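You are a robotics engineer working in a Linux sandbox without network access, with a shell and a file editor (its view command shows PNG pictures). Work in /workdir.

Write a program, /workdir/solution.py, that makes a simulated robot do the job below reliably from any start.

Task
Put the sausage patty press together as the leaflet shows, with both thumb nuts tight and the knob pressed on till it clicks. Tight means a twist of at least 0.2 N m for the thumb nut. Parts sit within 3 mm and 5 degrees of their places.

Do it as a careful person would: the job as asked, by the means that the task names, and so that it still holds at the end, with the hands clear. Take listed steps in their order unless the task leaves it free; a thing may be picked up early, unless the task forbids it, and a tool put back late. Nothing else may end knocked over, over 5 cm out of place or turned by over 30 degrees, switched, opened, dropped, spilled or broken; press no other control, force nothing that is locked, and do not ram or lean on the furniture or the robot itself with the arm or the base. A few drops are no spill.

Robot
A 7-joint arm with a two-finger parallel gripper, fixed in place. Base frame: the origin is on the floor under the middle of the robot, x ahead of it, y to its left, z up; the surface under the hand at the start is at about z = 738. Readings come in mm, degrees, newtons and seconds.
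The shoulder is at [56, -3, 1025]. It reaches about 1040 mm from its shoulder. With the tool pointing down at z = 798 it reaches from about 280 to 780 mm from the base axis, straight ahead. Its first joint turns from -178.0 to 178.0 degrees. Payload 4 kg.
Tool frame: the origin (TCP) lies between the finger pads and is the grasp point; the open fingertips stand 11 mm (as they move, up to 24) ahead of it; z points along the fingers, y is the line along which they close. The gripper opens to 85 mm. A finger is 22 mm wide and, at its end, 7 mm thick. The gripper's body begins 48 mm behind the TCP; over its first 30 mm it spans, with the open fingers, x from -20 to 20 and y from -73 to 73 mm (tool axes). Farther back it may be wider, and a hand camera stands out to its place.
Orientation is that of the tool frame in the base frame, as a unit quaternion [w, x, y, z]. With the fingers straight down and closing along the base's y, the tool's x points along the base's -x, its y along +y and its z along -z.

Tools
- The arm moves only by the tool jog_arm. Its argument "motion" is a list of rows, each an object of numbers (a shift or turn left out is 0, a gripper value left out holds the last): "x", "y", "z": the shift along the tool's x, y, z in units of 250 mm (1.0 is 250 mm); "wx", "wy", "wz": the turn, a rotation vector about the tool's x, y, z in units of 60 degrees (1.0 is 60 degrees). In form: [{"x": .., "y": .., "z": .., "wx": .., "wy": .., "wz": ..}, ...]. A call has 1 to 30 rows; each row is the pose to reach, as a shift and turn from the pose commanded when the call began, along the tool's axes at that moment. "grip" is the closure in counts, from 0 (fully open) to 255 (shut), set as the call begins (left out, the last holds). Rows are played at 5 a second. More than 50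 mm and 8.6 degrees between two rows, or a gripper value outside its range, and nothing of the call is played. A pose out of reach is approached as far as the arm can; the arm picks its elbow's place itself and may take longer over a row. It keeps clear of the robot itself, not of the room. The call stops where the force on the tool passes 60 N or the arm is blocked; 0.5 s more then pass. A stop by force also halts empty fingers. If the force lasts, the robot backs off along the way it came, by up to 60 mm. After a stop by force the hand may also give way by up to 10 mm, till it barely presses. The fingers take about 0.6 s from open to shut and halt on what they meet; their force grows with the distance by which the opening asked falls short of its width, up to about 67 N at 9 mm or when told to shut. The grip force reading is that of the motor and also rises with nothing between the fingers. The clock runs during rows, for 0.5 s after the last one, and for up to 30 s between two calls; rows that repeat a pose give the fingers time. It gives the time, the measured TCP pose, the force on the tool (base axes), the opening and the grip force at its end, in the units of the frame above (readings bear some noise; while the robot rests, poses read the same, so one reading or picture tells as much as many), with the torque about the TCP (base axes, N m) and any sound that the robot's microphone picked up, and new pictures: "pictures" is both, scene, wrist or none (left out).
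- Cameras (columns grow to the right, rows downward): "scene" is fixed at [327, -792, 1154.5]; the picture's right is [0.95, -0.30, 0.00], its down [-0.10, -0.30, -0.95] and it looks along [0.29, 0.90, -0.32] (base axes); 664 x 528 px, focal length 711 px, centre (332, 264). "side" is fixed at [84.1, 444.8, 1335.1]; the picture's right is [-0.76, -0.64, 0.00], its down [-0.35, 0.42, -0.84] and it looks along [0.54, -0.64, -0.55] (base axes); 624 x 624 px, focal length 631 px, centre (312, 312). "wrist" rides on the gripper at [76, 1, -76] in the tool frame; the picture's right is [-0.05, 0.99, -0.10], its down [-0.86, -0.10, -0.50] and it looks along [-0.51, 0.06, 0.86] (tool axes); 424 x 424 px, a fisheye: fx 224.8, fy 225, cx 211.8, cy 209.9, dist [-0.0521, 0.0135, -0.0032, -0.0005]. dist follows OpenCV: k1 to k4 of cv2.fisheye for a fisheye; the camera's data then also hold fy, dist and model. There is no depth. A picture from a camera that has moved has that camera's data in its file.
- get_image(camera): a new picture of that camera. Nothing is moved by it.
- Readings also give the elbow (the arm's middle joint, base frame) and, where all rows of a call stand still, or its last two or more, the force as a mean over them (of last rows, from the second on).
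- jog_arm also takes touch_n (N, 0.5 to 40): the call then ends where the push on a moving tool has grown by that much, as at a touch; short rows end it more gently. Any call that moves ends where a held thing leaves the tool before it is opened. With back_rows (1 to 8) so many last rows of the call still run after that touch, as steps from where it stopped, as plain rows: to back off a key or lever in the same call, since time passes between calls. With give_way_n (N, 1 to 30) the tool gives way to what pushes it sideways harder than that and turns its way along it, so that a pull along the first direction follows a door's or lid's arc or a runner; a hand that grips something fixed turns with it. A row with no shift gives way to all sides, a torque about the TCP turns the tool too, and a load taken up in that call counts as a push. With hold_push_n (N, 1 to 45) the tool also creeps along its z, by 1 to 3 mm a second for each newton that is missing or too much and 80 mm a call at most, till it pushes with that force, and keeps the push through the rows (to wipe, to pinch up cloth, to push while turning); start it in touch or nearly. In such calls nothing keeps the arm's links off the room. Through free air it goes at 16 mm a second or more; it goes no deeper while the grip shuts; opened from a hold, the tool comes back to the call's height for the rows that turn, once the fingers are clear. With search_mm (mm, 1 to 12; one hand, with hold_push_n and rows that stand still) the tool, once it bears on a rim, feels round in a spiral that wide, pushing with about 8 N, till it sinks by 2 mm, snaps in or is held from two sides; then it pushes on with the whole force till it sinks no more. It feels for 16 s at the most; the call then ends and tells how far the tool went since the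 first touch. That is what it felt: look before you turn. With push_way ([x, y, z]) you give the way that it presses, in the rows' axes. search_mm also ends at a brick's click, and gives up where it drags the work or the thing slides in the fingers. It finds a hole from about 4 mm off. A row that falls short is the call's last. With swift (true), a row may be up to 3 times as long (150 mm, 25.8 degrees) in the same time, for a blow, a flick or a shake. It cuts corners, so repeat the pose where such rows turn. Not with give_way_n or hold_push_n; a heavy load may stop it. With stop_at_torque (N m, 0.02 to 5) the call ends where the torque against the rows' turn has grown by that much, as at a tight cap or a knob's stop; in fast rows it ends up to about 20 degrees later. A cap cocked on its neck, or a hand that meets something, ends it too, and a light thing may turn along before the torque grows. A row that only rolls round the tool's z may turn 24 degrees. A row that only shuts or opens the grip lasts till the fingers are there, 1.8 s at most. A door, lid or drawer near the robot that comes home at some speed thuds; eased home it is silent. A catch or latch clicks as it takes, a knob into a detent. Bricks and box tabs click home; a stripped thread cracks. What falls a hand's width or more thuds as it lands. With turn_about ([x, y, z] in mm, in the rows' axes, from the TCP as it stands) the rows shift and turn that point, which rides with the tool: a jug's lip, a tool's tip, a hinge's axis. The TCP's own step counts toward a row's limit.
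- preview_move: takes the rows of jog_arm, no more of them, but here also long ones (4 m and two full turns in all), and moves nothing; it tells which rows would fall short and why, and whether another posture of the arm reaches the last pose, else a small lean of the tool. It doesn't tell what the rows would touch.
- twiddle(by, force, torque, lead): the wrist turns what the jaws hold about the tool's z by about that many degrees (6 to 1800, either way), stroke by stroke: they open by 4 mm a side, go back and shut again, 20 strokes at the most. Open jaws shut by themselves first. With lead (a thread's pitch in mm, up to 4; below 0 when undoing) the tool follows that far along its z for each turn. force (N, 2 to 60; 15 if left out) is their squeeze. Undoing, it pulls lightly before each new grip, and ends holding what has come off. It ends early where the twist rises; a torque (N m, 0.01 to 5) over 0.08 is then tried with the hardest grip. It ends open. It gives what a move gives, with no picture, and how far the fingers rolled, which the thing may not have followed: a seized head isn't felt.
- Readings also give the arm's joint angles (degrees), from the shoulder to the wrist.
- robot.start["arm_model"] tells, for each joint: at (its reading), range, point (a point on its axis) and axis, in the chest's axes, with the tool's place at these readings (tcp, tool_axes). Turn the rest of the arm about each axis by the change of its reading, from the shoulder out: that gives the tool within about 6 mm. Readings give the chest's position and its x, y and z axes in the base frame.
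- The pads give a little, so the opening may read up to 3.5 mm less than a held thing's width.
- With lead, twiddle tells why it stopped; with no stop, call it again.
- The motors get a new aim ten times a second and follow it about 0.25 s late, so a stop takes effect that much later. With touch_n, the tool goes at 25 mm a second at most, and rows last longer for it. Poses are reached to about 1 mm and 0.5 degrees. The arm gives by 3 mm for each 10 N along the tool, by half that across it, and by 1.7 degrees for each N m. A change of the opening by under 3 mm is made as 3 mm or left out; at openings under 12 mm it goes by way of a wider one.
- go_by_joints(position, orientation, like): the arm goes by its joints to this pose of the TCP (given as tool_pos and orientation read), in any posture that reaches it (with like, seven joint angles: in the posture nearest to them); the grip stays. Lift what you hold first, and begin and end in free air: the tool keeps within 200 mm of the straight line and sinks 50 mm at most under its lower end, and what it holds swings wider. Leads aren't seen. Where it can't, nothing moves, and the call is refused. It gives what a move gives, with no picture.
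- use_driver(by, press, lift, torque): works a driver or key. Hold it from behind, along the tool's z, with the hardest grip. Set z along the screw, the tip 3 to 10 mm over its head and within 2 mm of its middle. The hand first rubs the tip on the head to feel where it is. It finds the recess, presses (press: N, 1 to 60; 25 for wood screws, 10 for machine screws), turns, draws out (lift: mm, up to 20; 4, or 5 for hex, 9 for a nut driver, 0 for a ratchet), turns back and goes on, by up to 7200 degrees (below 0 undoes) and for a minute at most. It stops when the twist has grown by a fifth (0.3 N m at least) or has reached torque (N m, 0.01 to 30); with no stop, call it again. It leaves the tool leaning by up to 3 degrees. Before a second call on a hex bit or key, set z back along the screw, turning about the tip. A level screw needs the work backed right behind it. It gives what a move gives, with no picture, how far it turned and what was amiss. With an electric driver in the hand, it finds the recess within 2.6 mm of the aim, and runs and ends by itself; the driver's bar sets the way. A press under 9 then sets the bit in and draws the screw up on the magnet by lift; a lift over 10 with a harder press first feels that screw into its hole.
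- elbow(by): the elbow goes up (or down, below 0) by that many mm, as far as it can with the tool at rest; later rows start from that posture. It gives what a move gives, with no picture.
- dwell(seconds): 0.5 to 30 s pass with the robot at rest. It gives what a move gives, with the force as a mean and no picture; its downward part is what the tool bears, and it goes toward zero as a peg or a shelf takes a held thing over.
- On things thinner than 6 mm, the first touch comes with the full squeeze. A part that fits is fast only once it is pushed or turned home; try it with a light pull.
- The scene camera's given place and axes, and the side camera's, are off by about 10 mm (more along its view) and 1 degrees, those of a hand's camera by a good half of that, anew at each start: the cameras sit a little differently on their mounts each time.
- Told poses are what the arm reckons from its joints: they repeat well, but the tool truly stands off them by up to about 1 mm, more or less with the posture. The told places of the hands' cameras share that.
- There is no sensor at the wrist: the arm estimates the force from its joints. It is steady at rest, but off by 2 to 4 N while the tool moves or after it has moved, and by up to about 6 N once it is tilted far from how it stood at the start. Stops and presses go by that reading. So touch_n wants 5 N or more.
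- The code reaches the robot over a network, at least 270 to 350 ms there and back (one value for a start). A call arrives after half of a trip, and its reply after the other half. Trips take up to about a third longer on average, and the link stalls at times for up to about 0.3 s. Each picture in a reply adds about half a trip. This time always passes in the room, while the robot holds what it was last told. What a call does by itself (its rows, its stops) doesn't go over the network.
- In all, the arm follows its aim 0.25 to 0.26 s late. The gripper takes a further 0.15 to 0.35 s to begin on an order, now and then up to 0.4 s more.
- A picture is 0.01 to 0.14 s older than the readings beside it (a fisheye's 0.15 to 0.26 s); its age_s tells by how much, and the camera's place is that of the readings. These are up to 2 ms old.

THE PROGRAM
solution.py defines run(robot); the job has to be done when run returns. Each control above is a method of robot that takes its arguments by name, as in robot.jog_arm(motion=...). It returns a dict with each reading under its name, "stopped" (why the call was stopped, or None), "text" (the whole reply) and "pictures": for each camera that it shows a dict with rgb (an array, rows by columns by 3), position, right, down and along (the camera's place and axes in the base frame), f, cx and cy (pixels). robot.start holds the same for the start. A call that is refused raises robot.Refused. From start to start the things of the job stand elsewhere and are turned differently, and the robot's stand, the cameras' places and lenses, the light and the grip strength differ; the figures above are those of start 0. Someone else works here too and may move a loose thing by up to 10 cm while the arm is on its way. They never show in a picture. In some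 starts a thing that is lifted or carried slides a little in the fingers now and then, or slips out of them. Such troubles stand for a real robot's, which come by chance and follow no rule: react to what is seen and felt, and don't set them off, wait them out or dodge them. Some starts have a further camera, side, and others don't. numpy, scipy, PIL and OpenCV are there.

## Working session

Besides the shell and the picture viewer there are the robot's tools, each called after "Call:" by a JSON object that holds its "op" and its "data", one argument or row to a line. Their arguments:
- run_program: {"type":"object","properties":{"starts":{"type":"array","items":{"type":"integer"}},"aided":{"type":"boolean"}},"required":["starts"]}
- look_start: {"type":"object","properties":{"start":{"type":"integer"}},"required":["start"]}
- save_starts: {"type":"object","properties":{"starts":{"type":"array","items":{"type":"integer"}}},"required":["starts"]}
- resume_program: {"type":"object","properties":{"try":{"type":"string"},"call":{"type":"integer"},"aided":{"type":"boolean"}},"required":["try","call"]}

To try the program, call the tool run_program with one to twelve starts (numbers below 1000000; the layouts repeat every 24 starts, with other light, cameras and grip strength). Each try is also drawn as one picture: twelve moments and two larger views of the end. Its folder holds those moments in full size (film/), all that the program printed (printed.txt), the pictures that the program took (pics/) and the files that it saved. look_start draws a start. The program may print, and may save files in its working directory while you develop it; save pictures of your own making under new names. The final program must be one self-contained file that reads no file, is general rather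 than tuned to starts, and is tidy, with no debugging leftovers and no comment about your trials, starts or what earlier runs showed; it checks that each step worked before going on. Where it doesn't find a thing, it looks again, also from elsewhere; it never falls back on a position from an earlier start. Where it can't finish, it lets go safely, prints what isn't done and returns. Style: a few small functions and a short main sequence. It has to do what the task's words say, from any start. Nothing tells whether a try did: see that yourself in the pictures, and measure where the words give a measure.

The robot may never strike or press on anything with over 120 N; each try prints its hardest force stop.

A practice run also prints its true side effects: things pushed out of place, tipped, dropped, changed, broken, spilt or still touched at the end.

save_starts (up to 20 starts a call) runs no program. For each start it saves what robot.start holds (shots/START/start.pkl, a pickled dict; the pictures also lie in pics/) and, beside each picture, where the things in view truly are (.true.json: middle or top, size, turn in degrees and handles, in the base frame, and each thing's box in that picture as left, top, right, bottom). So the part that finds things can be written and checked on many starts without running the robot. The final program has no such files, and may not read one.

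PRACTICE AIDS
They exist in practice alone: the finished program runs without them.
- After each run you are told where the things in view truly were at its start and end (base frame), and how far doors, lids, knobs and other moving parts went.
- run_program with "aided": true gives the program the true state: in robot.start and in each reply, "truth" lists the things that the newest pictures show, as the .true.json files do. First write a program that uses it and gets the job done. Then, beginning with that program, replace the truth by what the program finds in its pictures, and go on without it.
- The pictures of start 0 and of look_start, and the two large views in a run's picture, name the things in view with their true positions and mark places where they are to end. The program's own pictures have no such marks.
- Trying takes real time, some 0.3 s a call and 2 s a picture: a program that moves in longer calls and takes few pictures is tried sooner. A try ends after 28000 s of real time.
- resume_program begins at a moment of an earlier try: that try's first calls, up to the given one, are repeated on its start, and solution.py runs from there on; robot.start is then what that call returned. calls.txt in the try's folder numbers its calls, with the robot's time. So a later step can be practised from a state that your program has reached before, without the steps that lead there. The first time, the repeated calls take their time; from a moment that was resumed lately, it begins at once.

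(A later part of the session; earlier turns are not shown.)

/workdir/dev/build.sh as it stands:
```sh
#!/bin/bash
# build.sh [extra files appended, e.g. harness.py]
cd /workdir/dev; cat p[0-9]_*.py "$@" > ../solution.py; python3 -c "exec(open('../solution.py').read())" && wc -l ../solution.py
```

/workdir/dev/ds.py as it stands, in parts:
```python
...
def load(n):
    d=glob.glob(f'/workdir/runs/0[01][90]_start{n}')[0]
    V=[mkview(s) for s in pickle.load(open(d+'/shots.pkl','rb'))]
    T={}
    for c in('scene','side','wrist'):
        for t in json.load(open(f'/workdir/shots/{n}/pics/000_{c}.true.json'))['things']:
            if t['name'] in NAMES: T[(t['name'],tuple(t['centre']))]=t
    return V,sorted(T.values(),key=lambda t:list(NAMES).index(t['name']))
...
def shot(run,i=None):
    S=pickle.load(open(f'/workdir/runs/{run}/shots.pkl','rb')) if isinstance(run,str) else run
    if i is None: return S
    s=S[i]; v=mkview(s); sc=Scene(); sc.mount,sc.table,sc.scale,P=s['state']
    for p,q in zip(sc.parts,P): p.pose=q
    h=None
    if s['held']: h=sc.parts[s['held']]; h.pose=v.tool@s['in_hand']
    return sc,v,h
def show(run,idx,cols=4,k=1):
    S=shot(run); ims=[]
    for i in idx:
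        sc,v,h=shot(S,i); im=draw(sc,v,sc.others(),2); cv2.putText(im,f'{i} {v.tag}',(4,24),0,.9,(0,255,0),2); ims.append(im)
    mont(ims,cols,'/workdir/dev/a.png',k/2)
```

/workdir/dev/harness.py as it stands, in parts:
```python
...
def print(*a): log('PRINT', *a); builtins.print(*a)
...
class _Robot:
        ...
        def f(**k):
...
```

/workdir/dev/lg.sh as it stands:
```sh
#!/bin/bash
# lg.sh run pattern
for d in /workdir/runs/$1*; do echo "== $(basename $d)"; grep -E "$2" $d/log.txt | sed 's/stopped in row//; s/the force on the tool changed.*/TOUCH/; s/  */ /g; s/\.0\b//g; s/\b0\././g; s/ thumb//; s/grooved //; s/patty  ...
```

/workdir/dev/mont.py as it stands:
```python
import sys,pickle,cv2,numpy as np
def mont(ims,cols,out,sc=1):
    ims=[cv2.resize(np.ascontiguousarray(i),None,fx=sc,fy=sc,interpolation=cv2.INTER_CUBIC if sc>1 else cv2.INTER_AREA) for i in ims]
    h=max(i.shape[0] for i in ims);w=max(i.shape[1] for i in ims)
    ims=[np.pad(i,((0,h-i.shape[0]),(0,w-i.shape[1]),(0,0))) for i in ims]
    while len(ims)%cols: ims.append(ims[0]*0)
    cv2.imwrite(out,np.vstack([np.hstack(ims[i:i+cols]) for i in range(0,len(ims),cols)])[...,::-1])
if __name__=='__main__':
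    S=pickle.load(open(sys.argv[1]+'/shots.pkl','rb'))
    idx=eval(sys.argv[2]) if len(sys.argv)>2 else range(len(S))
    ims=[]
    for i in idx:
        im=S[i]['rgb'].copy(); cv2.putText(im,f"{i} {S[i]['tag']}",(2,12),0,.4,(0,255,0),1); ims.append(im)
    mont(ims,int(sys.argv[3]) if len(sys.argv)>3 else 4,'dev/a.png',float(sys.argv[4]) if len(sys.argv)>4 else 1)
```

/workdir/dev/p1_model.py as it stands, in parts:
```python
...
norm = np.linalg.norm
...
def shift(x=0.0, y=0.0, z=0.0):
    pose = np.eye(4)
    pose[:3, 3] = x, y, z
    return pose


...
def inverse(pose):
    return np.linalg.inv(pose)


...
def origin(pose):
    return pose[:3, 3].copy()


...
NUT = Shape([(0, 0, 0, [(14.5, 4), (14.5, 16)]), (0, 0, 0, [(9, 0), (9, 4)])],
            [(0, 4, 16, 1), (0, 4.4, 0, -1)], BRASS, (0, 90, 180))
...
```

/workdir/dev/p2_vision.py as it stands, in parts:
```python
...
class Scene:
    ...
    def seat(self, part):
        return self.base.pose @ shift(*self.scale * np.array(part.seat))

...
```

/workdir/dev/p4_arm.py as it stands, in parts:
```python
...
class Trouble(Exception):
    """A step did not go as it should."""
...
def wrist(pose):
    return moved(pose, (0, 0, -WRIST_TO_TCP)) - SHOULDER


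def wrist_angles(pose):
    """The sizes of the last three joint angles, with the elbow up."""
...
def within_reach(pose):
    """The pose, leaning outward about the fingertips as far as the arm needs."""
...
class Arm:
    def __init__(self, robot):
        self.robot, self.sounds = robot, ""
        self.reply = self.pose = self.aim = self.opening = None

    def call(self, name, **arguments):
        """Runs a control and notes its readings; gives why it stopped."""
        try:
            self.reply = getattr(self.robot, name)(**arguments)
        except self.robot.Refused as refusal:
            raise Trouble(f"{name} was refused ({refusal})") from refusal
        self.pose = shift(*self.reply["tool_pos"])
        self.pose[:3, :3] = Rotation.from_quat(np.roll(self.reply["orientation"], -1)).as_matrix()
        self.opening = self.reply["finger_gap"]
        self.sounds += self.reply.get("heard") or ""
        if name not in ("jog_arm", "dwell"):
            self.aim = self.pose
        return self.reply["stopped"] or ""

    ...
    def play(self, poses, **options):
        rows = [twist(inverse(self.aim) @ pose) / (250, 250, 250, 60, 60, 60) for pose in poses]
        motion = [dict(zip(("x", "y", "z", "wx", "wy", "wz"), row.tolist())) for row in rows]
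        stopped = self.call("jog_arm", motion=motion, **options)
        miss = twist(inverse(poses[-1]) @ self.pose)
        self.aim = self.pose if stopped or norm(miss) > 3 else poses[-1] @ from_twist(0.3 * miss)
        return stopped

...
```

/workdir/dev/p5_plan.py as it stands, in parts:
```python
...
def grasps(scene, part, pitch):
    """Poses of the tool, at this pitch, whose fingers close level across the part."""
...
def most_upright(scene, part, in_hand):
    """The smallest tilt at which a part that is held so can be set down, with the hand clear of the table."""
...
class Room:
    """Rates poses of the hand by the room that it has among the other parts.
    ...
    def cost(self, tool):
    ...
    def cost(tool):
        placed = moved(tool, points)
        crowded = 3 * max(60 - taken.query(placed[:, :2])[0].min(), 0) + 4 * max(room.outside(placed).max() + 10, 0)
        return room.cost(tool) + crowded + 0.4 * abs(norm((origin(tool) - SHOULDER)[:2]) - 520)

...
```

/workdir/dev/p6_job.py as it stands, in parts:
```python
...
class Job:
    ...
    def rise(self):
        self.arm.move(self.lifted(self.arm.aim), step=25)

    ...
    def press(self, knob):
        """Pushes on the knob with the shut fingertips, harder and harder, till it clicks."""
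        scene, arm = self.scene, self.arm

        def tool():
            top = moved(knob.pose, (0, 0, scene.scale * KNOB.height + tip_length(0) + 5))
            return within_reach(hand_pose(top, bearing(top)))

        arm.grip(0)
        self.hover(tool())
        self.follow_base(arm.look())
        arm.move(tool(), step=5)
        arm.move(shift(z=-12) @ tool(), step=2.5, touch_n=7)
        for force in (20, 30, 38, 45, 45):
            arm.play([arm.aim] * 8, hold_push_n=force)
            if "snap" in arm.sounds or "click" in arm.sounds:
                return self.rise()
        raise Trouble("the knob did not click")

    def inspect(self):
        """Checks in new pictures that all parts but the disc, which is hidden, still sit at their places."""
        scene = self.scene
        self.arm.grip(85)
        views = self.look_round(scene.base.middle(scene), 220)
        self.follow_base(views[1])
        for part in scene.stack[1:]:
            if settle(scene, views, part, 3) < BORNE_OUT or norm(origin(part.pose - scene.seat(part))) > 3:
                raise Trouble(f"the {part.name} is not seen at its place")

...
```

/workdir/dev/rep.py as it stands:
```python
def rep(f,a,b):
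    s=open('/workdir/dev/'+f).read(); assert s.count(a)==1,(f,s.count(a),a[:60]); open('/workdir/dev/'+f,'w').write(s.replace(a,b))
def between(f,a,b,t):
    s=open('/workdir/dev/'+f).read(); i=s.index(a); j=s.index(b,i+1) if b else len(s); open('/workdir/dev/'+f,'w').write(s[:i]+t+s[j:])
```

```bash
cd /workdir/dev; cat > e1.py <<'E'
from rep import *
between('p6_job.py','        for force in (20, 30','    def inspect','''        for force in (20, 30, 38, 45, 45):
            arm.play([arm.aim] * 8, hold_push_n=force)
            if arm.clicked:
                break
        self.rise()
        if not arm.clicked:
            raise Trouble("the knob did not click")

''')
rep('p4_arm.py','self.robot, self.sounds = robot, ""','self.robot, self.clicked = robot, False')
rep('p4_arm.py','self.sounds += self.reply.get("heard") or ""','self.clicked |= any(sound in str(self.reply.get("heard")) for sound in ("snap", "click"))')
E
python3 e1.py; ./build.sh harness.py
```

```text
1099 ../solution.py
```

Call:
{"op": "run_program", "data": {
  "starts": [0,4,10,14,5,6],
  "aided": true
}}

```text
start 0: the program ran to its end; ended at 973 s after 502 calls; force stops 0; side effects: meal patty1 broken; meal patty2 broken; picture: runs/017_start0/film.png
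truly, at the start (base frame, mm): press base middle [533.0, 10.0, 790.0], turned -160.0 degrees; grooved disc middle [713.0, 87.0, 745.0], turned 108.0 degrees; patty ring middle [731.0, -54.0, 755.0], turned -10.0 degrees; plunger middle [526.0, 171.0, 790.0], turned 13.0 degrees; cross bar middle [695.0, -231.0, 745.0], turned 3.0 degrees; thumb nut middle [431.0, -124.0, 746.0], turned -105.0 degrees; thumb nut middle [565.0, -123.0, 746.0], turned -166.0 degrees; press knob middle [632.0, -111.0, 755.0], turned -117.0 degrees; sausage patty middle [579.0, -387.0, 748.0], turned -137.0 degrees; biscuit bottom middle [602.0, -460.0, 749.0], turned -162.0 degrees
truly, at the end (base frame, mm): press base middle [533.0, 10.0, 790.0], turned -160.0 degrees; grooved disc middle [534.0, 10.0, 762.0], turned -157.0 degrees; patty ring middle [731.0, -54.0, 755.0], turned -10.0 degrees; plunger middle [526.0, 171.0, 790.0], turned 13.0 degrees; cross bar middle [695.0, -231.0, 745.0], turned 3.0 degrees; thumb nut middle [431.0, -124.0, 746.0], turned -105.0 degrees; thumb nut middle [565.0, -123.0, 746.0], turned -166.0 degrees; press knob middle [632.0, -111.0, 755.0], turned -117.0 degrees; sausage patty middle [649.0, -364.0, 748.0], turned -67.0 degrees; sausage patty middle [732.0, -341.0, 748.0], turned 2.0 degrees; sausage patty middle [585.0, -387.0, 748.0], turned -137.0 degrees; small sheet pan middle [668.0, -401.0, 742.0], turned -73.0 degrees; biscuit bottom middle [680.0, -438.0, 749.0], turned -93.0 degrees; biscuit bottom middle [752.0, -416.0, 749.0], turned -23.0 degrees; biscuit bottom middle [608.0, -461.0, 749.0], turned -163.0 degrees; leaflet middle [917.0, -57.0, 865.0], turned -92.0 degrees
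Trying again: the grooved disc is not between the fingers.
Trying again: the grooved disc is nowhere to be seen.
Trying again: the grooved disc is nowhere to be seen.
Trying again: the grooved disc is nowhere to be seen.
Trying again: the grooved disc is nowhere to be seen.
Trying again: the grooved disc is nowhere to be seen.
Trying again: jog_arm was refused (row 1 steps farther than a row can; nothing moved).
Trying again: jog_arm was refused (row 1 steps farther than a row can; nothing moved).
Trying again: jog_arm was refused (row 1 steps farther than a row can; nothing moved).
Trying again: jog_arm was refused (row 1 steps farther than a row can; nothing moved).
Not done: the grooved disc could not be put on. Parts not on the press: grooved disc, patty ring, plunger, cross bar, first thumb nut, second thumb nut, knob.

start 4: the program ran to its end; ended at 1137 s after 541 calls; force stops 0; side effects: none; picture: runs/017_start4/film.png
truly, at the start (base frame, mm): press base middle [585.0, 282.0, 794.0], turned -85.0 degrees; grooved disc middle [575.0, 478.0, 748.0], turned 31.0 degrees; patty ring middle [478.0, 303.0, 759.0], turned -142.0 degrees; plunger middle [693.0, 444.0, 794.0], turned -146.0 degrees; cross bar middle [758.0, 197.0, 748.0], turned 97.0 degrees; thumb nut middle [643.0, 26.0, 749.0], turned -24.0 degrees; thumb nut middle [467.0, 212.0, 749.0], turned -94.0 degrees; press knob middle [449.0, 118.0, 758.0], turned -69.0 degrees; biscuit bottom middle [576.0, -125.0, 753.0], turned 180.0 degrees; sausage patty middle [577.0, -49.0, 752.0], turned -155.0 degrees; biscuit bottom middle [658.0, -126.0, 753.0], turned -110.0 degrees; freezer tray middle [542.0, -343.0, 748.0], turned -59.0 degrees; small sheet pan middle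 [658.0, -88.0, 745.0], turned -90.0 degrees; sausage patty middle [658.0, -49.0, 752.0], turned -85.0 degrees; biscuit bottom middle [739.0, -127.0, 753.0], turned -40.0 degrees; sausage patty middle [740.0, -50.0, 752.0], turned -15.0 degrees
truly, at the end (base frame, mm): press base middle [585.0, 282.0, 794.0], turned -85.0 degrees; grooved disc middle [585.0, 282.0, 765.0], turned 158.0 degrees; patty ring middle [585.0, 282.0, 777.0], turned -81.0 degrees; plunger middle [585.0, 282.0, 825.0], turned -156.0 degrees; cross bar middle [585.0, 281.0, 827.0], turned 95.0 degrees; thumb nut middle [643.0, 26.0, 749.0], turned -24.0 degrees; thumb nut middle [435.0, 340.0, 755.0], turned -117.0 degrees; press knob middle [449.0, 118.0, 758.0], turned -69.0 degrees
Trying again: the held thing left the tool.
Not done: the first thumb nut could not be put on. Parts not on the press: first thumb nut, second thumb nut, knob.

start 10: the program ran to its end; ended at 480 s after 244 calls; force stops 0; side effects: none; picture: runs/017_start10/film.png
truly, at the start (base frame, mm): press base middle [654.0, 353.0, 786.0], turned 170.0 degrees; grooved disc middle [532.0, 559.0, 741.0], turned 75.0 degrees; patty ring middle [455.0, 286.0, 752.0], turned -69.0 degrees; plunger middle [409.0, 521.0, 786.0], turned 78.0 degrees; cross bar middle [671.0, 527.0, 741.0], turned 104.0 degrees; thumb nut middle [716.0, 197.0, 742.0], turned -159.0 degrees; thumb nut middle [572.0, 104.0, 742.0], turned -82.0 degrees; press knob middle [640.0, 179.0, 751.0], turned 16.0 degrees; sausage patty middle [558.0, -1.0, 745.0], turned -131.0 degrees
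truly, at the end (base frame, mm): press base middle [622.0, 336.0, 786.0], turned 169.0 degrees; grooved disc middle [532.0, 559.0, 741.0], turned 75.0 degrees; patty ring middle [455.0, 286.0, 752.0], turned -69.0 degrees; plunger middle [409.0, 521.0, 786.0], turned 78.0 degrees; cross bar middle [671.0, 527.0, 741.0], turned 104.0 degrees; thumb nut middle [716.0, 197.0, 742.0], turned -159.0 degrees; thumb nut middle [572.0, 104.0, 742.0], turned -82.0 degrees; press knob middle [640.0, 179.0, 751.0], turned 16.0 degrees; leaflet middle [880.0, 369.0, 866.0], turned -84.0 degrees
Trying again: the base is nowhere to be seen.
Trying again: the base is nowhere to be seen.
Not done: the base is nowhere to be seen. Parts not on the press: grooved disc, patty ring, plunger, cross bar, first thumb nut, second thumb nut, knob.

start 14: the program ran to its end; ended at 485 s after 252 calls; force stops 0; side effects: none; picture: runs/017_start14/film.png
truly, at the start (base frame, mm): press base middle [691.0, 215.0, 798.0], turned -8.0 degrees; grooved disc middle [750.0, 80.0, 751.0], turned -87.0 degrees; patty ring middle [496.0, -59.0, 762.0], turned -93.0 degrees; plunger middle [576.0, 347.0, 798.0], turned -154.0 degrees; cross bar middle [465.0, 106.0, 751.0], turned 61.0 degrees; thumb nut middle [607.0, 432.0, 752.0], turned 174.0 degrees; thumb nut middle [566.0, 188.0, 752.0], turned 95.0 degrees; press knob middle [684.0, 434.0, 762.0], turned 34.0 degrees
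truly, at the end (base frame, mm): press base middle [652.0, 205.0, 798.0], turned -14.0 degrees; grooved disc middle [750.0, 80.0, 751.0], turned -87.0 degrees; patty ring middle [496.0, -59.0, 762.0], turned -93.0 degrees; plunger middle [576.0, 347.0, 798.0], turned -154.0 degrees; cross bar middle [465.0, 106.0, 751.0], turned 61.0 degrees; thumb nut middle [607.0, 432.0, 752.0], turned 174.0 degrees; thumb nut middle [547.0, 192.0, 752.0], turned 92.0 degrees; press knob middle [684.0, 434.0, 762.0], turned 34.0 degrees
Trying again: the base is nowhere to be seen.
Trying again: the base is nowhere to be seen.
Not done: the base is nowhere to be seen. Parts not on the press: grooved disc, patty ring, plunger, cross bar, first thumb nut, second thumb nut, knob.

start 5: the program ran to its end; ended at 987 s after 360 calls; force stops 0; side effects: none; picture: runs/017_start5/film.png
truly, at the start (base frame, mm): press base middle [528.0, 304.0, 790.0], turned 167.0 degrees; grooved disc middle [544.0, 121.0, 744.0], turned 46.0 degrees; patty ring middle [535.0, 52.0, 755.0], turned 157.0 degrees; plunger middle [579.0, 459.0, 790.0], turned 13.0 degrees; cross bar middle [660.0, 362.0, 744.0], turned -88.0 degrees; thumb nut middle [760.0, -27.0, 745.0], turned -126.0 degrees; thumb nut middle [654.0, 221.0, 745.0], turned 175.0 degrees; press knob middle [665.0, 92.0, 755.0], turned -54.0 degrees; sausage patty middle [588.0, -73.0, 747.0], turned -169.0 degrees; biscuit bottom middle [568.0, -148.0, 748.0], turned 166.0 degrees; sausage patty middle [662.0, -92.0, 747.0], turned -99.0 degrees
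truly, at the end (base frame, mm): press base middle [527.0, 302.0, 790.0], turned 168.0 degrees; grooved disc middle [528.0, 303.0, 761.0], turned 8.0 degrees; patty ring middle [528.0, 303.0, 773.0], turned -170.0 degrees; plunger middle [528.0, 303.0, 821.0], turned -14.0 degrees; cross bar middle [528.0, 303.0, 823.0], turned 168.0 degrees; thumb nut middle [470.0, 315.0, 837.0], turned 83.0 degrees; thumb nut middle [585.0, 290.0, 837.0], turned 61.0 degrees; press knob middle [528.0, 303.0, 879.0], turned -25.0 degrees; sausage patty middle [588.0, -73.0, 747.0], turned -169.0 degrees
Trying again: the patty ring is not seen at its place.
Trying again: the patty ring is not seen at its place.
Not done: the patty ring is not seen at its place. Parts not on the press: none.

start 6: the program ran to its end; ended at 753 s after 444 calls; force stops 0; side effects: none; picture: runs/017_start6/film.png
truly, at the start (base frame, mm): press base middle [658.0, 270.0, 801.0], turned 157.0 degrees; grooved disc middle [777.0, 29.0, 756.0], turned 64.0 degrees; patty ring middle [522.0, -105.0, 767.0], turned 111.0 degrees; plunger middle [660.0, 370.0, 801.0], turned 23.0 degrees; cross bar middle [660.0, 49.0, 756.0], turned -39.0 degrees; thumb nut middle [559.0, 428.0, 757.0], turned -100.0 degrees; thumb nut middle [537.0, 116.0, 757.0], turned -2.0 degrees; press knob middle [491.0, 311.0, 766.0], turned -14.0 degrees; sausage patty middle [673.0, -122.0, 760.0], turned 179.0 degrees; biscuit bottom middle [640.0, -191.0, 761.0], turned 154.0 degrees
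truly, at the end (base frame, mm): press base middle [658.0, 270.0, 801.0], turned 157.0 degrees; grooved disc middle [650.0, 292.0, 776.0], turned 111.0 degrees; patty ring middle [522.0, -105.0, 767.0], turned 111.0 degrees; plunger middle [660.0, 370.0, 801.0], turned 23.0 degrees; cross bar middle [660.0, 49.0, 756.0], turned -39.0 degrees; thumb nut middle [559.0, 428.0, 757.0], turned -100.0 degrees; thumb nut middle [537.0, 116.0, 757.0], turned -2.0 degrees; press knob middle [491.0, 311.0, 766.0], turned -14.0 degrees
Trying again: the held thing left the tool.
Trying again: the grooved disc is nowhere to be seen.
Trying again: the grooved disc is nowhere to be seen.
Trying again: the grooved disc is nowhere to be seen.
Trying again: the grooved disc is nowhere to be seen.
Trying again: the grooved disc is nowhere to be seen.
Trying again: the grooved disc is nowhere to be seen.
Trying again: the grooved disc is nowhere to be seen.
Trying again: the grooved disc is nowhere to be seen.
Trying again: the grooved disc is nowhere to be seen.
Not done: the grooved disc could not be put on. Parts not on the press: grooved disc, patty ring, plunger, cross bar, first thumb nut, second thumb nut, knob.
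```

```bash
cd /workdir/dev; ./lg.sh 017_start0 '' 250 | sed -n 10,42p; ./lg.sh 017_start6 '' 250 | sed -n 10,30p
```

```text
 table 738.7299463543739 scale .9560919481294766 [ 6.6 -5.1 -13.6 -.5 .1 -.2] [array([533.7, 10.4]), array([713.3, 88.6]), array([731.2, -54. ]), array([526.5, 171.8]), array([ 695.9, -230.6]), array([ 565.1, -122.4]), array([ 431.2, -124.1]), array(
 > draw_nearer call 29
 > put_on disc call 29
 > pick disc call 29
 settle disc v9 .82->.82 d(tool) [-.1 . -. ] rot 0 err [ .2 1.6 -.5] tilt 0/0 
 #36 jog_arm t 79 {'grip': 255} [713.4, 88.8, 762.1] F [-.7, -.7, 1.7] T [.13, .03, -.04] gap 49.9 j [ 7.4 64. -34.4] None 
 settle disc v10 .74->.78 d(tool) [ .5 -. . ] rot .1 err [ .7 .4 -.5] tilt 0/0 
 settle disc v10 .66->.68 d(tool) [.5 . . ] rot .1 err [ .6 .3 -.5] tilt 180/0 
 > insert call 39
 settle disc v11 .64->.76 d(tool) [-4.4 -. 5.8] rot 18.8 err [-1.1 -2.2 -5.8] tilt 18.8/0 | was err [-. . .4] tilt .2/0
 settle base v11 .79->.79 d(tool) [-.1 .1 . ] rot 0 err [.7 .3 .4] tilt 0/0 yaw .1 
 PRINT Trying again: the disc is not between the fingers.
 > let_go call 45
 > search disc call 47
 sight disc v14 2s 1.07(.50) [ 631 -119 744] t0; 1.06(.50) [ 631 -119 744] t180; TRUE [([534, 10, 762], 0)]
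 sight disc v18 1s TRUE [([534, 10, 762], 0)]
 sight disc v23 6s 1.33(.82) [ 652 -366 744] t0; 1.32(.82) [ 725 -343 744] t0; 1.31(.81) [ 579 -389 744] t0; 1.20(.70) [ 579 -390 744] t180; TRUE [([534, 10, 762], 0)]
 sight disc v27 1s .99(.55) [ 654 -364 744] t0; .90(.46) [ 654 -364 744] t180; TRUE [([534, 10, 762], 0)]
 settle disc v27 .54->.55 d(tool) [-.8 .9 -.3] rot 0 err [ 119.8 -372.7 -17.5] tilt 0/0 
 settle disc v27 .45->.46 d(tool) [-.9 .8 -.3] rot 0 err [ 119.8 -372.9 -17.5] tilt 180/0 
 > pick disc call 97
 settle disc v28 .50->.57 d(tool) [-1.2 -4.6 . ] rot 0 err [ 115.2 -373.8 -17.5] tilt 0/0 
 #105 jog_arm t 222 {'grip': 255} [649.2, -364.7, 766] F [-2.8, .4, 6.2] T [-.01, -.05, -.01] gap 30.4 j [-18.1 72.5 115.1] None 
 settle disc v29 .29->.34 d(tool) [-7. 1.7 . ] rot 0 err [ 108.2 -371.9 -17.5] tilt 0/0 
 > search disc call 111
 sight disc v31 1s 1.18(.69) [ 734 -342 744] t0; 1.07(.58) [ 734 -342 744] t180; .93(.45) [ 756 -410 744] t0; .90(.43) [ 611 -466 744] t0; TRUE [([534, 10, 762], 0)]
 sight disc v35 1s 1.10(.62) [ 729 -340 744] t0; 1.00(.52) [ 729 -340 744] t180; TRUE [([534, 10, 762], 0)]
 settle disc v35 .60->.59 d(tool) [ 2.3 -1.9 .9] rot 0 err [ 194.9 -353.3 -17.5] tilt 0/0 
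 settle disc v35 .50->.48 d(tool) [-1.8 -1.9 .4] rot 0 err [ 197.9 -350.7 -17.5] tilt 180/0 
 settle disc v36 .53->.62 d(tool) [-2.1 -3.3 -.3] rot .1 err [ 194.7 -349.4 -17.5] tilt 0/0 
 #139 jog_arm t 296 {'grip': 255} [729.3, -338.8, 767.8] F [-.4, -.9, 4.7] T [.2, -.07, -.03] gap 23.2 j [ 8.7 67.5 -.5] None 
 settle disc v37 .24->.39 d(tool) [2.4 3.2 .6] rot 0 err [ 197.9 -351.9 -17.5] tilt 0/0 
 > search disc call 145
 table 751.1419553879659 scale .9474980117324401 [-.2 7.2 6.9 -.3 .3 .1] [array([658.3, 269.3]), array([776.6, 28.9]), array([ 522.1, -105.3]), array([660.2, 369.9]), array([659.5, 49.2]), array([536.7, 115.5]), array([559.2, 427.3]), array([490.5, 3
 > draw_nearer call 29
 > put_on disc call 29
 > pick disc call 29
 settle disc v9 .86->.86 d(tool) [ .3 -.1 . ] rot 0 err [-.1 -.1 .8] tilt 0/0 
 #36 jog_arm t 78 {'grip': 255} [775, 29, 775.8] F [1, .7, -1.2] T [-.1, .22, .14] gap 49.2 j [ 10.1 61.2 -14.8] None 
 settle disc v10 .66->.76 d(tool) [.6 .8 .1] rot 0 err [ .3 -.1 .8] tilt 0/0 
 settle disc v10 .52->.63 d(tool) [.6 .8 .1] rot 0 err [ .3 -.1 .8] tilt 180/0 
 > insert call 39
 settle disc v11 .44->.80 d(tool) [-3.1 . 7.6] rot 12.7 err [ .4 -.1 -2.5] tilt 12.9/1 | was err [1.1 .3 5.6] tilt .2/1
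 settle base v11 .72->.70 d(tool) [-.2 .6 -. ] rot .6 err [ .3 -1.3 1.3] tilt 0/0 yaw .9 
 settle disc v12 .80->.86 d(tool) [-1.5 . -.1] rot 10.6 err [-. -.5 -2.7] tilt 10.5/11 | was err [ .3 -.4 -2.1] tilt .1/11
 settle base v12 .66->.70 d(tool) [ .2 -.1 .1] rot .6 err [ .5 -1.1 1.3] tilt 0/0 yaw .3 
 #47 jog_arm t 93 {'touch_n': 7} [654.6, 263.8, 809.2] F [1.7, -1.4, 4.4] T [-.07, .35, -.01] gap 22.8 j [ 1.1 26.3 -1.5] 6: TOUCH
 #48 jog_arm t 95 {} [652.3, 267.5, 809.6] F [2, -.8, 1] T [.1, .25, .06] gap 0 j [ 1.5 26.4 -2.1] 1: the held thing left the tool 
 PRINT Trying again: the held thing left the tool.
 > let_go call 48
 > search disc call 50
 sight disc v14 2s TRUE [([650, 292, 776], 6)]
 sight disc v19 5s TRUE [([650, 292, 776], 6)]
 PRINT Trying again: the disc is nowhere to be seen.
```

```bash
cd /workdir/dev; ./lg.sh 017_start4 '' 250 | awk '/put_on first/{f=1} f' | head -36;  ./lg.sh 017_start10 '' 250 | sed -n 10,22p; ./lg.sh 017_start5 '' 250 | awk '/tighten first/{f=1} f' | grep -vE "pick|insert|put_on|grip" | head -60
```

```text
 > put_on first nut call 144
 > pick first nut call 144
 settle first nut v33 .85->.85 d(tool) [ .4 . -. ] rot 0 err [-.1 .3 .2] tilt 0/0 
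 #152 jog_arm t 275 {'grip': 255} [467.6, 212.2, 768.2] F [1, -2.7, .8] T [.35, .13, .01] gap 29.6 j [-9.5 35.4 22.6] None 
 settle first nut v34 .69->.74 d(tool) [-.3 .7 -. ] rot 0 err [ .3 -.3 .2] tilt 0/0 
 settle first nut v34 .19->.28 d(tool) [-3.7 2.7 -. ] rot 0 err [ .3 -4.3 .2] tilt 180/0 
 #155 jog_arm t 279 {} [467.1, 211.9, 906.3] F [.6, -2.2, .3] T [.23, .09, -.15] gap 0 j [-13.1 55.7 25.6] 7: the held thing left the tool 
 PRINT Trying again: the held thing left the tool.
 > let_go call 155
 > search first nut call 157
 sight first nut v36 2s 2.00(.83) [416 244 749] t0; 1.84(.68) [416 244 749] t180; 1.37(.47) [414 241 756] t90; .70(.49) [450 108 749] t0; TRUE [([643, 26, 749], 0), ([416, 244, 749], 180)]
 sight first nut v39 1s 2.02(.84) [416 244 749] t0; 1.91(.73) [416 244 749] t180; TRUE [([643, 26, 749], 0), ([416, 244, 749], 180)]
 settle first nut v39 .84->.84 d(tool) [. .1 . ] rot 0 err [-.1 .4 .2] tilt 0/180 
 settle first nut v39 .73->.73 d(tool) [. . .] rot .1 err [-.2 .2 .2] tilt 180/180 
 > pick first nut call 175
 settle first nut v40 .69->.67 d(tool) [ .6 -. -.4] rot .1 err [.1 .9 .2] tilt 180/180 
 #183 jog_arm t 342 {'grip': 255} [420.5, 251.9, 770.4] F [-.5, -3.6, -.5] T [.67, -.11, -.13] gap 0 j [-6. 80.7 10.1] None 
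 settle first nut v41 .01->.05 d(tool) [-1.2 -4.7 .8] rot 0 err [80.4 25.2 .2] tilt 180/180 
 > search first nut call 189
 sight first nut v43 2s 2.02(.85) [339 225 749] t0; 1.89(.72) [338 225 749] t180; 1.40(.51) [341 225 756] t90; TRUE [([643, 26, 749], 0), ([338, 224, 749], 180)]
 sight first nut v46 1s 1.99(.82) [338 225 749] t0; 1.88(.70) [338 224 749] t180; TRUE [([643, 26, 749], 0), ([338, 224, 749], 180)]
 settle first nut v46 .82->.82 d(tool) [-. . -.] rot .1 err [.1 .6 .2] tilt 0/180 
 settle first nut v46 .70->.70 d(tool) [ . -. .] rot 0 err [. .4 .2] tilt 180/180 
 settle first nut v47 .66->.68 d(tool) [ .6 -.1 -.4] rot 0 err [.7 .5 .2] tilt 180/180 
 #216 jog_arm t 416 {'grip': 255} [347.2, 224.8, 770.2] F [-.5, -1.4, -.5] T [.12, -.16, -.23] gap 28.8 j [ 6.5 67.1 -11.9] None 
 settle first nut v48 .56->.66 d(tool) [ .9 .1 -.6] rot .1 err [1.8 .4 .2] tilt 180/180 
 settle first nut v48 .33->.40 d(tool) [-2.9 2.8 1.9] rot 0 err [-2.8 -2.3 .2] tilt 0/180 
 > insert call 219
 > let_go call 219
 > set_down call 220
 #224 jog_arm t 437 {'touch_n': 7} [707.8, 319.4, 764.8] F [-1.6, 1.3, .6] T [-.26, -.37, -.46] gap 28.8 j [-28.2 68.2 110. ] 8: TOUCH
 > search first nut call 226
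 sight first nut v50 2s 1.47(.52) [706 341 756] t90; 1.34(.43) [705 344 749] t0; .94(.41) [849 204 756] t90; .85(.44) [854 203 749] t180; TRUE [([643, 26, 749], 0), ([706, 340, 756], 90)]
 sight first nut v54 1s 1.47(.54) [706 341 756] t90; TRUE [([643, 26, 749], 0), ([706, 340, 756], 90)]
 settle first nut v54 .52->.52 d(tool) [-. -.1 . ] rot .2 err [-.2 .7 -.4] tilt 90/90 
 > pick first nut call 248
 table 734.9715830595262 scale .93828830358984 [ 2.6 1.2 1.6 -.1 -. -.8] [array([652.5, 353.3]), array([530.9, 559.3]), array([454.6, 286.7]), array([408.5, 521.6]), array([669.7, 526.3]), array([570.5, 104.6]), array([714.4, 198.2]), array([638.8, 1
 > draw_nearer call 29
 settle base v9 .68->.70 d(tool) [. .8 . ] rot 1.3 err [-1.1 -.3 -.4] tilt 0/0 yaw .9 
 #35 jog_arm t 80 {'grip': 255} [706.9, 342.7, 791] F [-1.2, -.8, 2.4] T [.28, -.34, .09] gap 13.3 j [ 4.1 79.7 1. ] None 
 > search base call 38
 sight base v11 1s 1.78(.73) [620 336 786] t0; TRUE [([622, 336, 786], 0)]
 sight base v15 1s TRUE [([622, 336, 786], 0)]
 sight base v20 4s 1.78(.72) [620 336 786] t0; TRUE [([622, 336, 786], 0)]
 sight base v24 1s TRUE [([622, 336, 786], 0)]
 PRINT Trying again: the base is nowhere to be seen.
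 > let_go call 101
 > draw_nearer call 103
 settle base v30 -.05->.08 d(tool) [-10.2 .5 -1.1] rot .8 err [22.1 11.4 -.4] tilt 0/0 yaw 1.1 
 > tighten first nut call 194
 settle base v45 .70->.68 d(tool) [-.4 .1 . ] rot .2 err [-1.6 -2.9 .3] tilt 0/0 yaw -.5 
 #200 twiddle t 412 {'by': 1800, 'force': 15, 'torque': .15, 'lead': 1.25} [585.4, 289.7, 864] F [-1.2, .4, .4] T [-.21, -.16, .04] gap 44 j [ 34.2 69.5 -161.1] None 900 
 #201 twiddle t 485 {'by': 1800, 'force': 15, 'torque': .15, 'lead': 1.25} [585.9, 290.6, 861.6] F [-.6, .5, -1.9] T [-.1, -.12, .05] gap 43.5 j [ 35.7 69.5 -161.5] None 900 
 #202 twiddle t 537 {'by': 1800, 'force': 15, 'torque': .15, 'lead': 1.25} [586.1, 289.7, 860.4] F [-.2, .4, -.6] T [-.26, -.03, -.12] gap 43.5 j [ 10.7 65.5 -66.9] the twist at the wrist rose to the torque asked for 475 
 > last_stroke call 202
 #204 jog_arm t 541 {'hold_push_n': 15} [586, 289.7, 860.4] F [-4.6, -2.1, 13.9] T [-.38, .23, -.14] gap 28.5 j [ 10.7 65.2 -66.8] None 
 #205 jog_arm t 544 {'hold_push_n': 15, 'stop_at_torque': .4} [586, 289.7, 860] F [-1.2, -.6, 1] T [-.12, -.1, -.07] gap 28.5 j [ 11.6 64.9 -69.8] 5: the torque grew by the amount asked 
 settle second nut v46 .76->.76 d(tool) [-. . .] rot 0 err [ . -.2 .3] tilt 0/0 
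 settle second nut v47 .76->.75 d(tool) [.1 .4 . ] rot 0 err [ .4 -.4 .3] tilt 0/0 
 settle second nut v47 .14->.36 d(tool) [-2.6 .3 -. ] rot 0 err [-1.6 -2.3 .3] tilt 180/0 
 settle second nut v48 .81->.80 d(tool) [-1. -. .7] rot 1.7 err [-1. -1.3 -1.2] tilt 1.9/0 | was err [-.3 -.9 -.5] tilt .2/0
 settle base v48 .49->.52 d(tool) [ 2.9 .1 -. ] rot 1.7 err [-.1 -2.4 .3] tilt 0/0 yaw 1.2 
 settle second nut v49 .72->.76 d(tool) [-1.6 -.2 1.1] rot 2.1 err [-1. -1.3 -.6] tilt 2.1/0 | was err [ .2 -.7 .5] tilt .1/0
 settle base v49 .63->.64 d(tool) [-.4 . -. ] rot .1 err [-.3 -2.7 .3] tilt 0/0 yaw 1.1 
 #227 jog_arm t 583 {'touch_n': 7} [470.8, 314.8, 866.4] F [-3.1, .3, -1.9] T [-.3, 0, -.07] gap 28.8 j [-6.2 55. -8.1] 6: TOUCH
 settle second nut v50 .72->.74 d(tool) [-1.1 -. 1.1] rot 2 err [-.9 -1. -.8] tilt 2.2/0 | was err [-.2 -.5 .3] tilt .2/0
 settle base v50 .64->.67 d(tool) [-1. .7 . ] rot 1 err [ .2 -2.8 .3] tilt 0/0 yaw 1.1 
 #233 jog_arm t 591 {'touch_n': 7} [471.4, 311.3, 870.2] F [-.9, -.5, .3] T [-.05, -.06, .06] gap 28.8 j [-6.4 55.5 -7.1] 6: TOUCH
 settle second nut v51 .76->.76 d(tool) [-.5 . .7] rot 1.8 err [-.2 -1.2 -1.1] tilt 1.8/0 | was err [ .1 -1. -.5] tilt .1/0
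 settle base v51 .63->.63 d(tool) [ .1 -. . ] rot 0 err [ .3 -2.7 .3] tilt 0/0 yaw 1.1 
 #239 jog_arm t 598 {'touch_n': 7} [472.4, 311.8, 870.2] F [-.3, -.1, 0] T [0, .03, .01] gap 28.8 j [-6.6 55.6 -6.7] 5: TOUCH
 settle second nut v52 .74->.74 d(tool) [-.6 -.1 .8] rot 1.4 err [ . -1.1 -1.2] tilt 1.4/0 | was err [ .4 -.9 -.4] tilt .1/0
 settle base v52 .62->.64 d(tool) [-.3 .1 -. ] rot .1 err [ .1 -2.9 .3] tilt 0/0 yaw 1.2 
 #245 jog_arm t 606 {'touch_n': 7} [468.9, 311.1, 870] F [-.4, .7, -.2] T [-.3, .02, -.1] gap 28.8 j [-6.5 55.3 -7.3] 5: TOUCH
 settle second nut v53 .76->.79 d(tool) [-.7 -. .7] rot 1.4 err [-.4 -.7 -.9] tilt 1/1 | was err [ .1 -.4 -.2] tilt .5/1
 settle base v53 .63->.63 d(tool) [-. -.2 . ] rot 0 err [-. -2.7 .3] tilt 0/0 yaw 1.1 
 #251 jog_arm t 614 {'touch_n': 7} [469.9, 314.1, 864.2] F [-.1, 2, .8] T [-.18, -.21, -.06] gap 28.5 j [-6.6 54.5 -7.1] 7: TOUCH
 settle second nut v54 .32->.80 d(tool) [ 1.7 -2.1 . ] rot .1 err [ .6 .1 -.3] tilt 0/0 
 > tighten second nut call 255
 settle base v55 .65->.64 d(tool) [-.1 -. . ] rot .1 err [-.1 -1.7 .3] tilt 0/0 yaw 1.2 
 #261 twiddle t 689 {'by': 1800, 'force': 15, 'torque': .15, 'lead': 1.25} [470, 314.3, 864.1] F [-.7, .3, -.8] T [-.03, -.11, -.04] gap 42.8 j [ 42.6 60.4 -171.8] None 910 
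 #262 twiddle t 749 {'by': 1800, 'force': 15, 'torque': .15, 'lead': 1.25} [470.2, 314.5, 862.5] F [-.2, .5, -.6] T [-.1, -.15, -.04] gap 42.8 j [ 42.5 61.3 -172.1] None 720 
 #263 twiddle t 815 {'by': 1800, 'force': 15, 'torque': .15, 'lead': 1.25} [470.1, 314.6, 860.8] F [.7, .7, .2] T [-.21, .16, .04] gap 42.8 j [ 13.7 55.7 -78.5] the twist at the wrist rose to the torque asked for 655 
 > last_stroke call 263
 #265 jog_arm t 819 {'hold_push_n': 15} [470.1, 314.5, 860.7] F [-3.7, -2.5, 14.5] T [-.23, .09, .08] gap 28.5 j [ 13.6 55.5 -78.4] None 
 #266 jog_arm t 823 {'hold_push_n': 15, 'stop_at_torque': .4} [470, 314.5, 860.4] F [.7, 1.3, 1.3] T [-.54, .3, .12] gap 28.5 j [ 15.1 55.2 -82.8] 7: the torque grew by the amount asked 
 settle knob v56 .83->.81 d(tool) [ .4 .3 -. ] rot 0 err [ .1 -. -.4] tilt 0/0 
 settle knob v57 .69->.70 d(tool) [.6 . . ] rot 0 err [ .7 .1 -.4] tilt 0/0 
 settle knob v57 .08->.24 d(tool) [-5.8 4.4 -. ] rot 0 err [-4.4 -5.7 -.4] tilt 180/0 
 settle knob v58 .71->.69 d(tool) [-.2 . .9] rot 2.1 err [ .3 -.3 -.8] tilt 2.2/0 | was err [1. .2 .1] tilt .2/0
 settle base v58 .66->.68 d(tool) [-2.1 .8 -. ] rot 1.5 err [-.4 -3.5 .3] tilt 0/0 yaw -.2 
 settle knob v59 .75->.72 d(tool) [.1 . .1] rot 1.3 err [ .3 -.5 -.3] tilt 1.6/0 | was err [ .5 -.3 -.2] tilt .3/0
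 settle base v59 .63->.65 d(tool) [ . .2 -. ] rot 0 err [-.3 -3.6 .3] tilt 0/0 yaw -.3 
 #288 jog_arm t 859 {'touch_n': 7} [525.9, 298.7, 910.9] F [-.4, -.4, 1.5] T [-.1, -.05, -.12] gap 38.8 j [-6.3 65.4 -3.3] 5: TOUCH
 settle knob v60 .73->.70 d(tool) [-. -.1 .1] rot 1.2 err [-.1 -.2 . ] tilt 1.3/1 | was err [ .3 -. .1] tilt .2/1
 settle base v60 .59->.63 d(tool) [ .3 -.5 . ] rot 0 err [-.3 -3.1 .3] tilt 0/0 yaw -.3 
 #294 jog_arm t 866 {'touch_n': 7} [526.5, 298.9, 910.9] F [-.5, .8, 2.1] T [-.3, -.2, -.02] gap 38.8 j [-6.5 65.8 -2.8] 6: TOUCH
 settle knob v61 .69->.62 d(tool) [-7.2 -.1 4.9] rot 7.8 err [-3.4 -2.2 -4.8] tilt 8.2/0 | was err [.8 .3 .2] tilt .5/0
 settle base v61 .62->.64 d(tool) [ . -.2 -. ] rot 0 err [-.3 -2.9 .3] tilt 0/0 yaw -.3 
 #300 jog_arm t 875 {'touch_n': 7} [527.5, 300.3, 900.9] F [-.4, 2.7, 1.4] T [-.19, .04, 0] gap 38.8 j [-6.4 64.5 -3.2] 9: TOUCH
 settle knob v62 .22->.75 d(tool) [ 3.9 -2.5 -. ] rot .1 err [ .6 .3 -.3] tilt 0/0 
 > press knob call 304
 settle base v63 .61->.61 d(tool) [-.5 .4 . ] rot 0 err [-.6 -3.5 .3] tilt 0/0 yaw -.3 
 #310 jog_arm t 887 {'touch_n': 7} [526.8, 298.5, 920.8] F [-.6, .7, .2] T [-.25, .05, .08] gap 0 j [-6.3 67.2 -3.1] 5: TOUCH
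 #311 jog_arm t 890 {'hold_push_n': 20} [527.1, 298.6, 920.3] F [-3.7, -2.2, 19.8] T [-.29, .14, .13] gap 0 j [-6.3 66.8 -3.1] None 
 #312 jog_arm t 892 {'hold_push_n': 30} [527.6, 298.7, 920.1] F [-6.8, -5.1, 29.4] T [-.38, .24, .15] gap 0 j [-6.3 66.9 -3. ] None 
 #313 jog_arm t 895 {'hold_push_n': 38} [527.1, 298.5, 919.5] F [-8.1, -6.4, 37.7] T [-.41, .52, .12] gap 0 j [-6.3 66.8 -3.1] None snap 
 > inspect call 314
 settle base v67 .65->.67 d(tool) [ .2 .2 -. ] rot .1 err [-.3 -3.6 .3] tilt 0/0 yaw -.2 
```

```bash
cd /workdir/dev; ./lg.sh 017_start4 '' 170 | awk '/pick first nut call 248/{f=1} f' | grep -vE "^ > (insert|let_go)" | head -24; ./lg.sh 017_start0 'UNREACHED|refused' 160 | head -5; python3 -c "
from ds import *
show('017_start5',[11,45,49,59],2,1.5)"
```

```text
 > pick first nut call 248
 settle first nut v55 .46->.47 d(tool) [-.1 . -. ] rot .7 err [-.1 .6 -.4] tilt 90/90 
 #256 jog_arm t 511 {'grip': 255} [705.7, 343, 772.1] F [.6, -2.2, .4] T [.33, -.01, .05] gap 28.8 j [ 3.6 78.2 74.2] None 
 settle first nut v56 .76->.79 d(tool) [-.1 .3 -. ] rot 0 err [ .2 .5 -.4] tilt 90/90 
 settle first nut v56 .18->.45 d(tool) [3.9 1. .5] rot 1.5 err [ .2 4.6 -.4] tilt 90/90 
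 > set_down call 260
 #265 jog_arm t 532 {'touch_n': 7} [436.5, 338.9, 772] F [1.1, -3.2, .9] T [.53, .19, -.06] gap 28.4 j [ 32.9 40.1 -51.7] 9: TOUCH
 > search first nut call 267
 sight first nut v58 2s 1.27(.43) [433 334 749] t180; TRUE [([643, 26, 749], 0), ([434, 338, 756], 90)]
 sight first nut v61 1s 1.32(.50) [434 339 756] t90; TRUE [([643, 26, 749], 0), ([434, 338, 756], 90)]
 settle first nut v61 .50->.50 d(tool) [-. -. -.] rot .1 err [ .5 .7 -.4] tilt 90/90 
 > pick first nut call 285
 settle first nut v62 .57->.58 d(tool) [-.1 .8 . ] rot 1.7 err [ .2 .4 -.4] tilt 90/90 
 #294 jog_arm t 596 {'grip': 255} [437.7, 336.5, 770.7] F [-.5, -3.8, -.3] T [.67, -.06, -.06] gap 28.8 j [ 31.5 45.8 -42.7] None 
 settle first nut v63 .76->.77 d(tool) [-.1 .5 -. ] rot .3 err [-.2 . -.4] tilt 90/90 
 settle first nut v63 .20->.42 d(tool) [ 3.9 -.2 . ] rot 3 err [ 3.5 -1.7 -.4] tilt 90/90 
 > set_down call 298
 #302 jog_arm t 613 {'touch_n': 7} [438.5, 337.6, 770.8] F [-1, -3, .8] T [.35, -.03, .05] gap 28.8 j [ 31.4 45.9 -42.9] 8: TOUCH
 > search first nut call 304
 sight first nut v65 2s TRUE [([643, 26, 749], 0), ([434, 337, 756], 90)]
 sight first nut v70 6s 1.27(.47) [437 336 756] t90; 1.24(.48) [344 510 749] t180; 1.21(.47) [344 508 749] t0; TRUE [([643, 26, 749], 0), ([434, 337, 756], 90)]
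 sight first nut v73 1s 1.32(.41) [435 336 749] t0; 1.23(.45) [434 338 756] t90; TRUE [([643, 26, 749], 0), ([434, 337, 756], 90)]
 settle first nut v73 .41->.37 d(tool) [ 2.4 -1.9 .7] rot .1 err [ 3.6 -2.6 -6.8] tilt 0/90 
 settle first nut v73 .45->.46 d(tool) [. .1 . ] rot .8 err [ .2 .5 -.4] tilt 90/90 
== 017_start0
 #435 jog_arm t 871 {} [930.8, -511.5, 888.5] F [-3, 5, 5] T [.09, -.04, -.49] gap 85.6 j [ 5.9 28.8 -159.6] None UNREACHED
 #438 jog_arm t 874 {} [929.6, -513.3, 885.3] F [-1.8, 4.1, 4.7] T [.32, .08, -.54] gap 85.1 j [ 6.8 29. -159.4] None UNREACHED
 #453 jog_arm t 897 {} [540, 372.6, 1010.3] F [-.8, 1, 1.7] T [.02, -.02, .03] gap 85.1 j [ 125.6 -105.4 -175.5] None UNREACHED
 #459 jog_arm t 905 {} [612.9, 103.4, 990] F [1.2, 1.1, .6] T [-.02, .07, -.06] gap 85.1 j [ 133.1 -117.3 -175. ] None UNREACHED
```

View /workdir/dev/a.png

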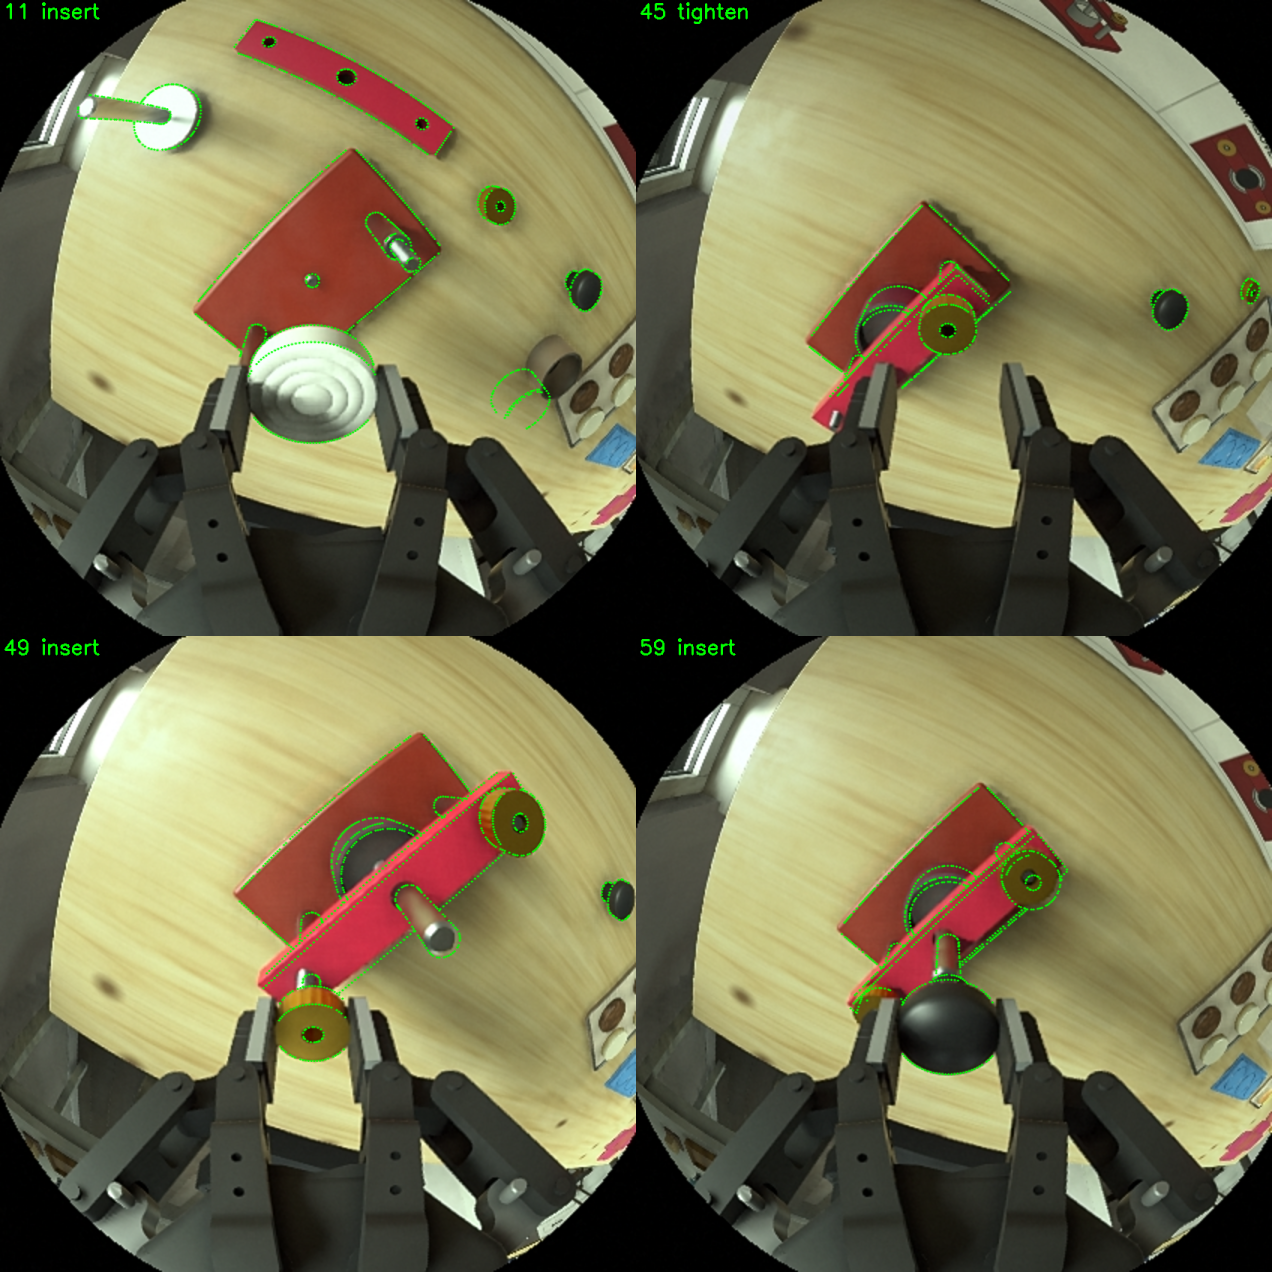

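```bash
cd /workdir/dev; cat >> ds.py <<'E'
def full(run,i):
    sc,v,h=shot(run,i); st=pickle.load(open(sorted(glob.glob(f'/workdir/runs/{run}/state*.pkl'),key=lambda f:int(f.split('state')[-1][:-4]))[0],'rb')); sc.free=st[3]
    sc.stack=[p for p in sc.parts[1:] if p is not h and p.pose is not None and norm((origin(p.pose)-origin(sc.seat(p)))*(1,1,.3))<4]
    for p in sc.stack:
        if p.shape is NUT and p.pose[2,3]<sc.seat(p)[2,3]-4: p.seat=(*p.seat[:2],94)
    return sc,v,h
E
cat > t13.py <<'E'
from ds import *
for i in (55,62):
    sc,v,h=full('017_start4',i); p=sc.parts[5]; room=Room(sc,p,45)
    for pitch in (30,45,58,-20,-33,-45):
        for t in grasps(sc,p,pitch):
            L=within_reach(shift(z=130)@t)
            print(i,pitch,most_upright(sc,p,inverse(t)@p.pose),round(room.cost(t)),wrist_angles(t).round(),round(norm(wrist(t))),wrist_angles(L).round()) if most_upright(sc,p,inverse(t)@p.pose)==0 else 0
E
python3 t13.py
```

```text
55 45 0 3822 [ 39. 112. 118.] 840 [ 43.  87. 144.]
55 58 0 5456 [ 49. 117. 118.] 872 [ 53.  90. 160.]
55 -33 0 2716 [ 29. 107.  62.] 810 [32. 87. 48.]
55 -45 0 3704 [ 39. 112.  62.] 840 [43. 87. 36.]
62 45 0 534 [ 34.  82. 144.] 619 [ 33.  93. 137.]
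62 58 0 737 [ 39.  96. 145.] 655 [ 40. 104. 138.]
62 -33 0 352 [28. 70. 40.] 586 [27. 83. 47.]
62 -45 0 458 [34. 82. 36.] 619 [33. 93. 43.]
```

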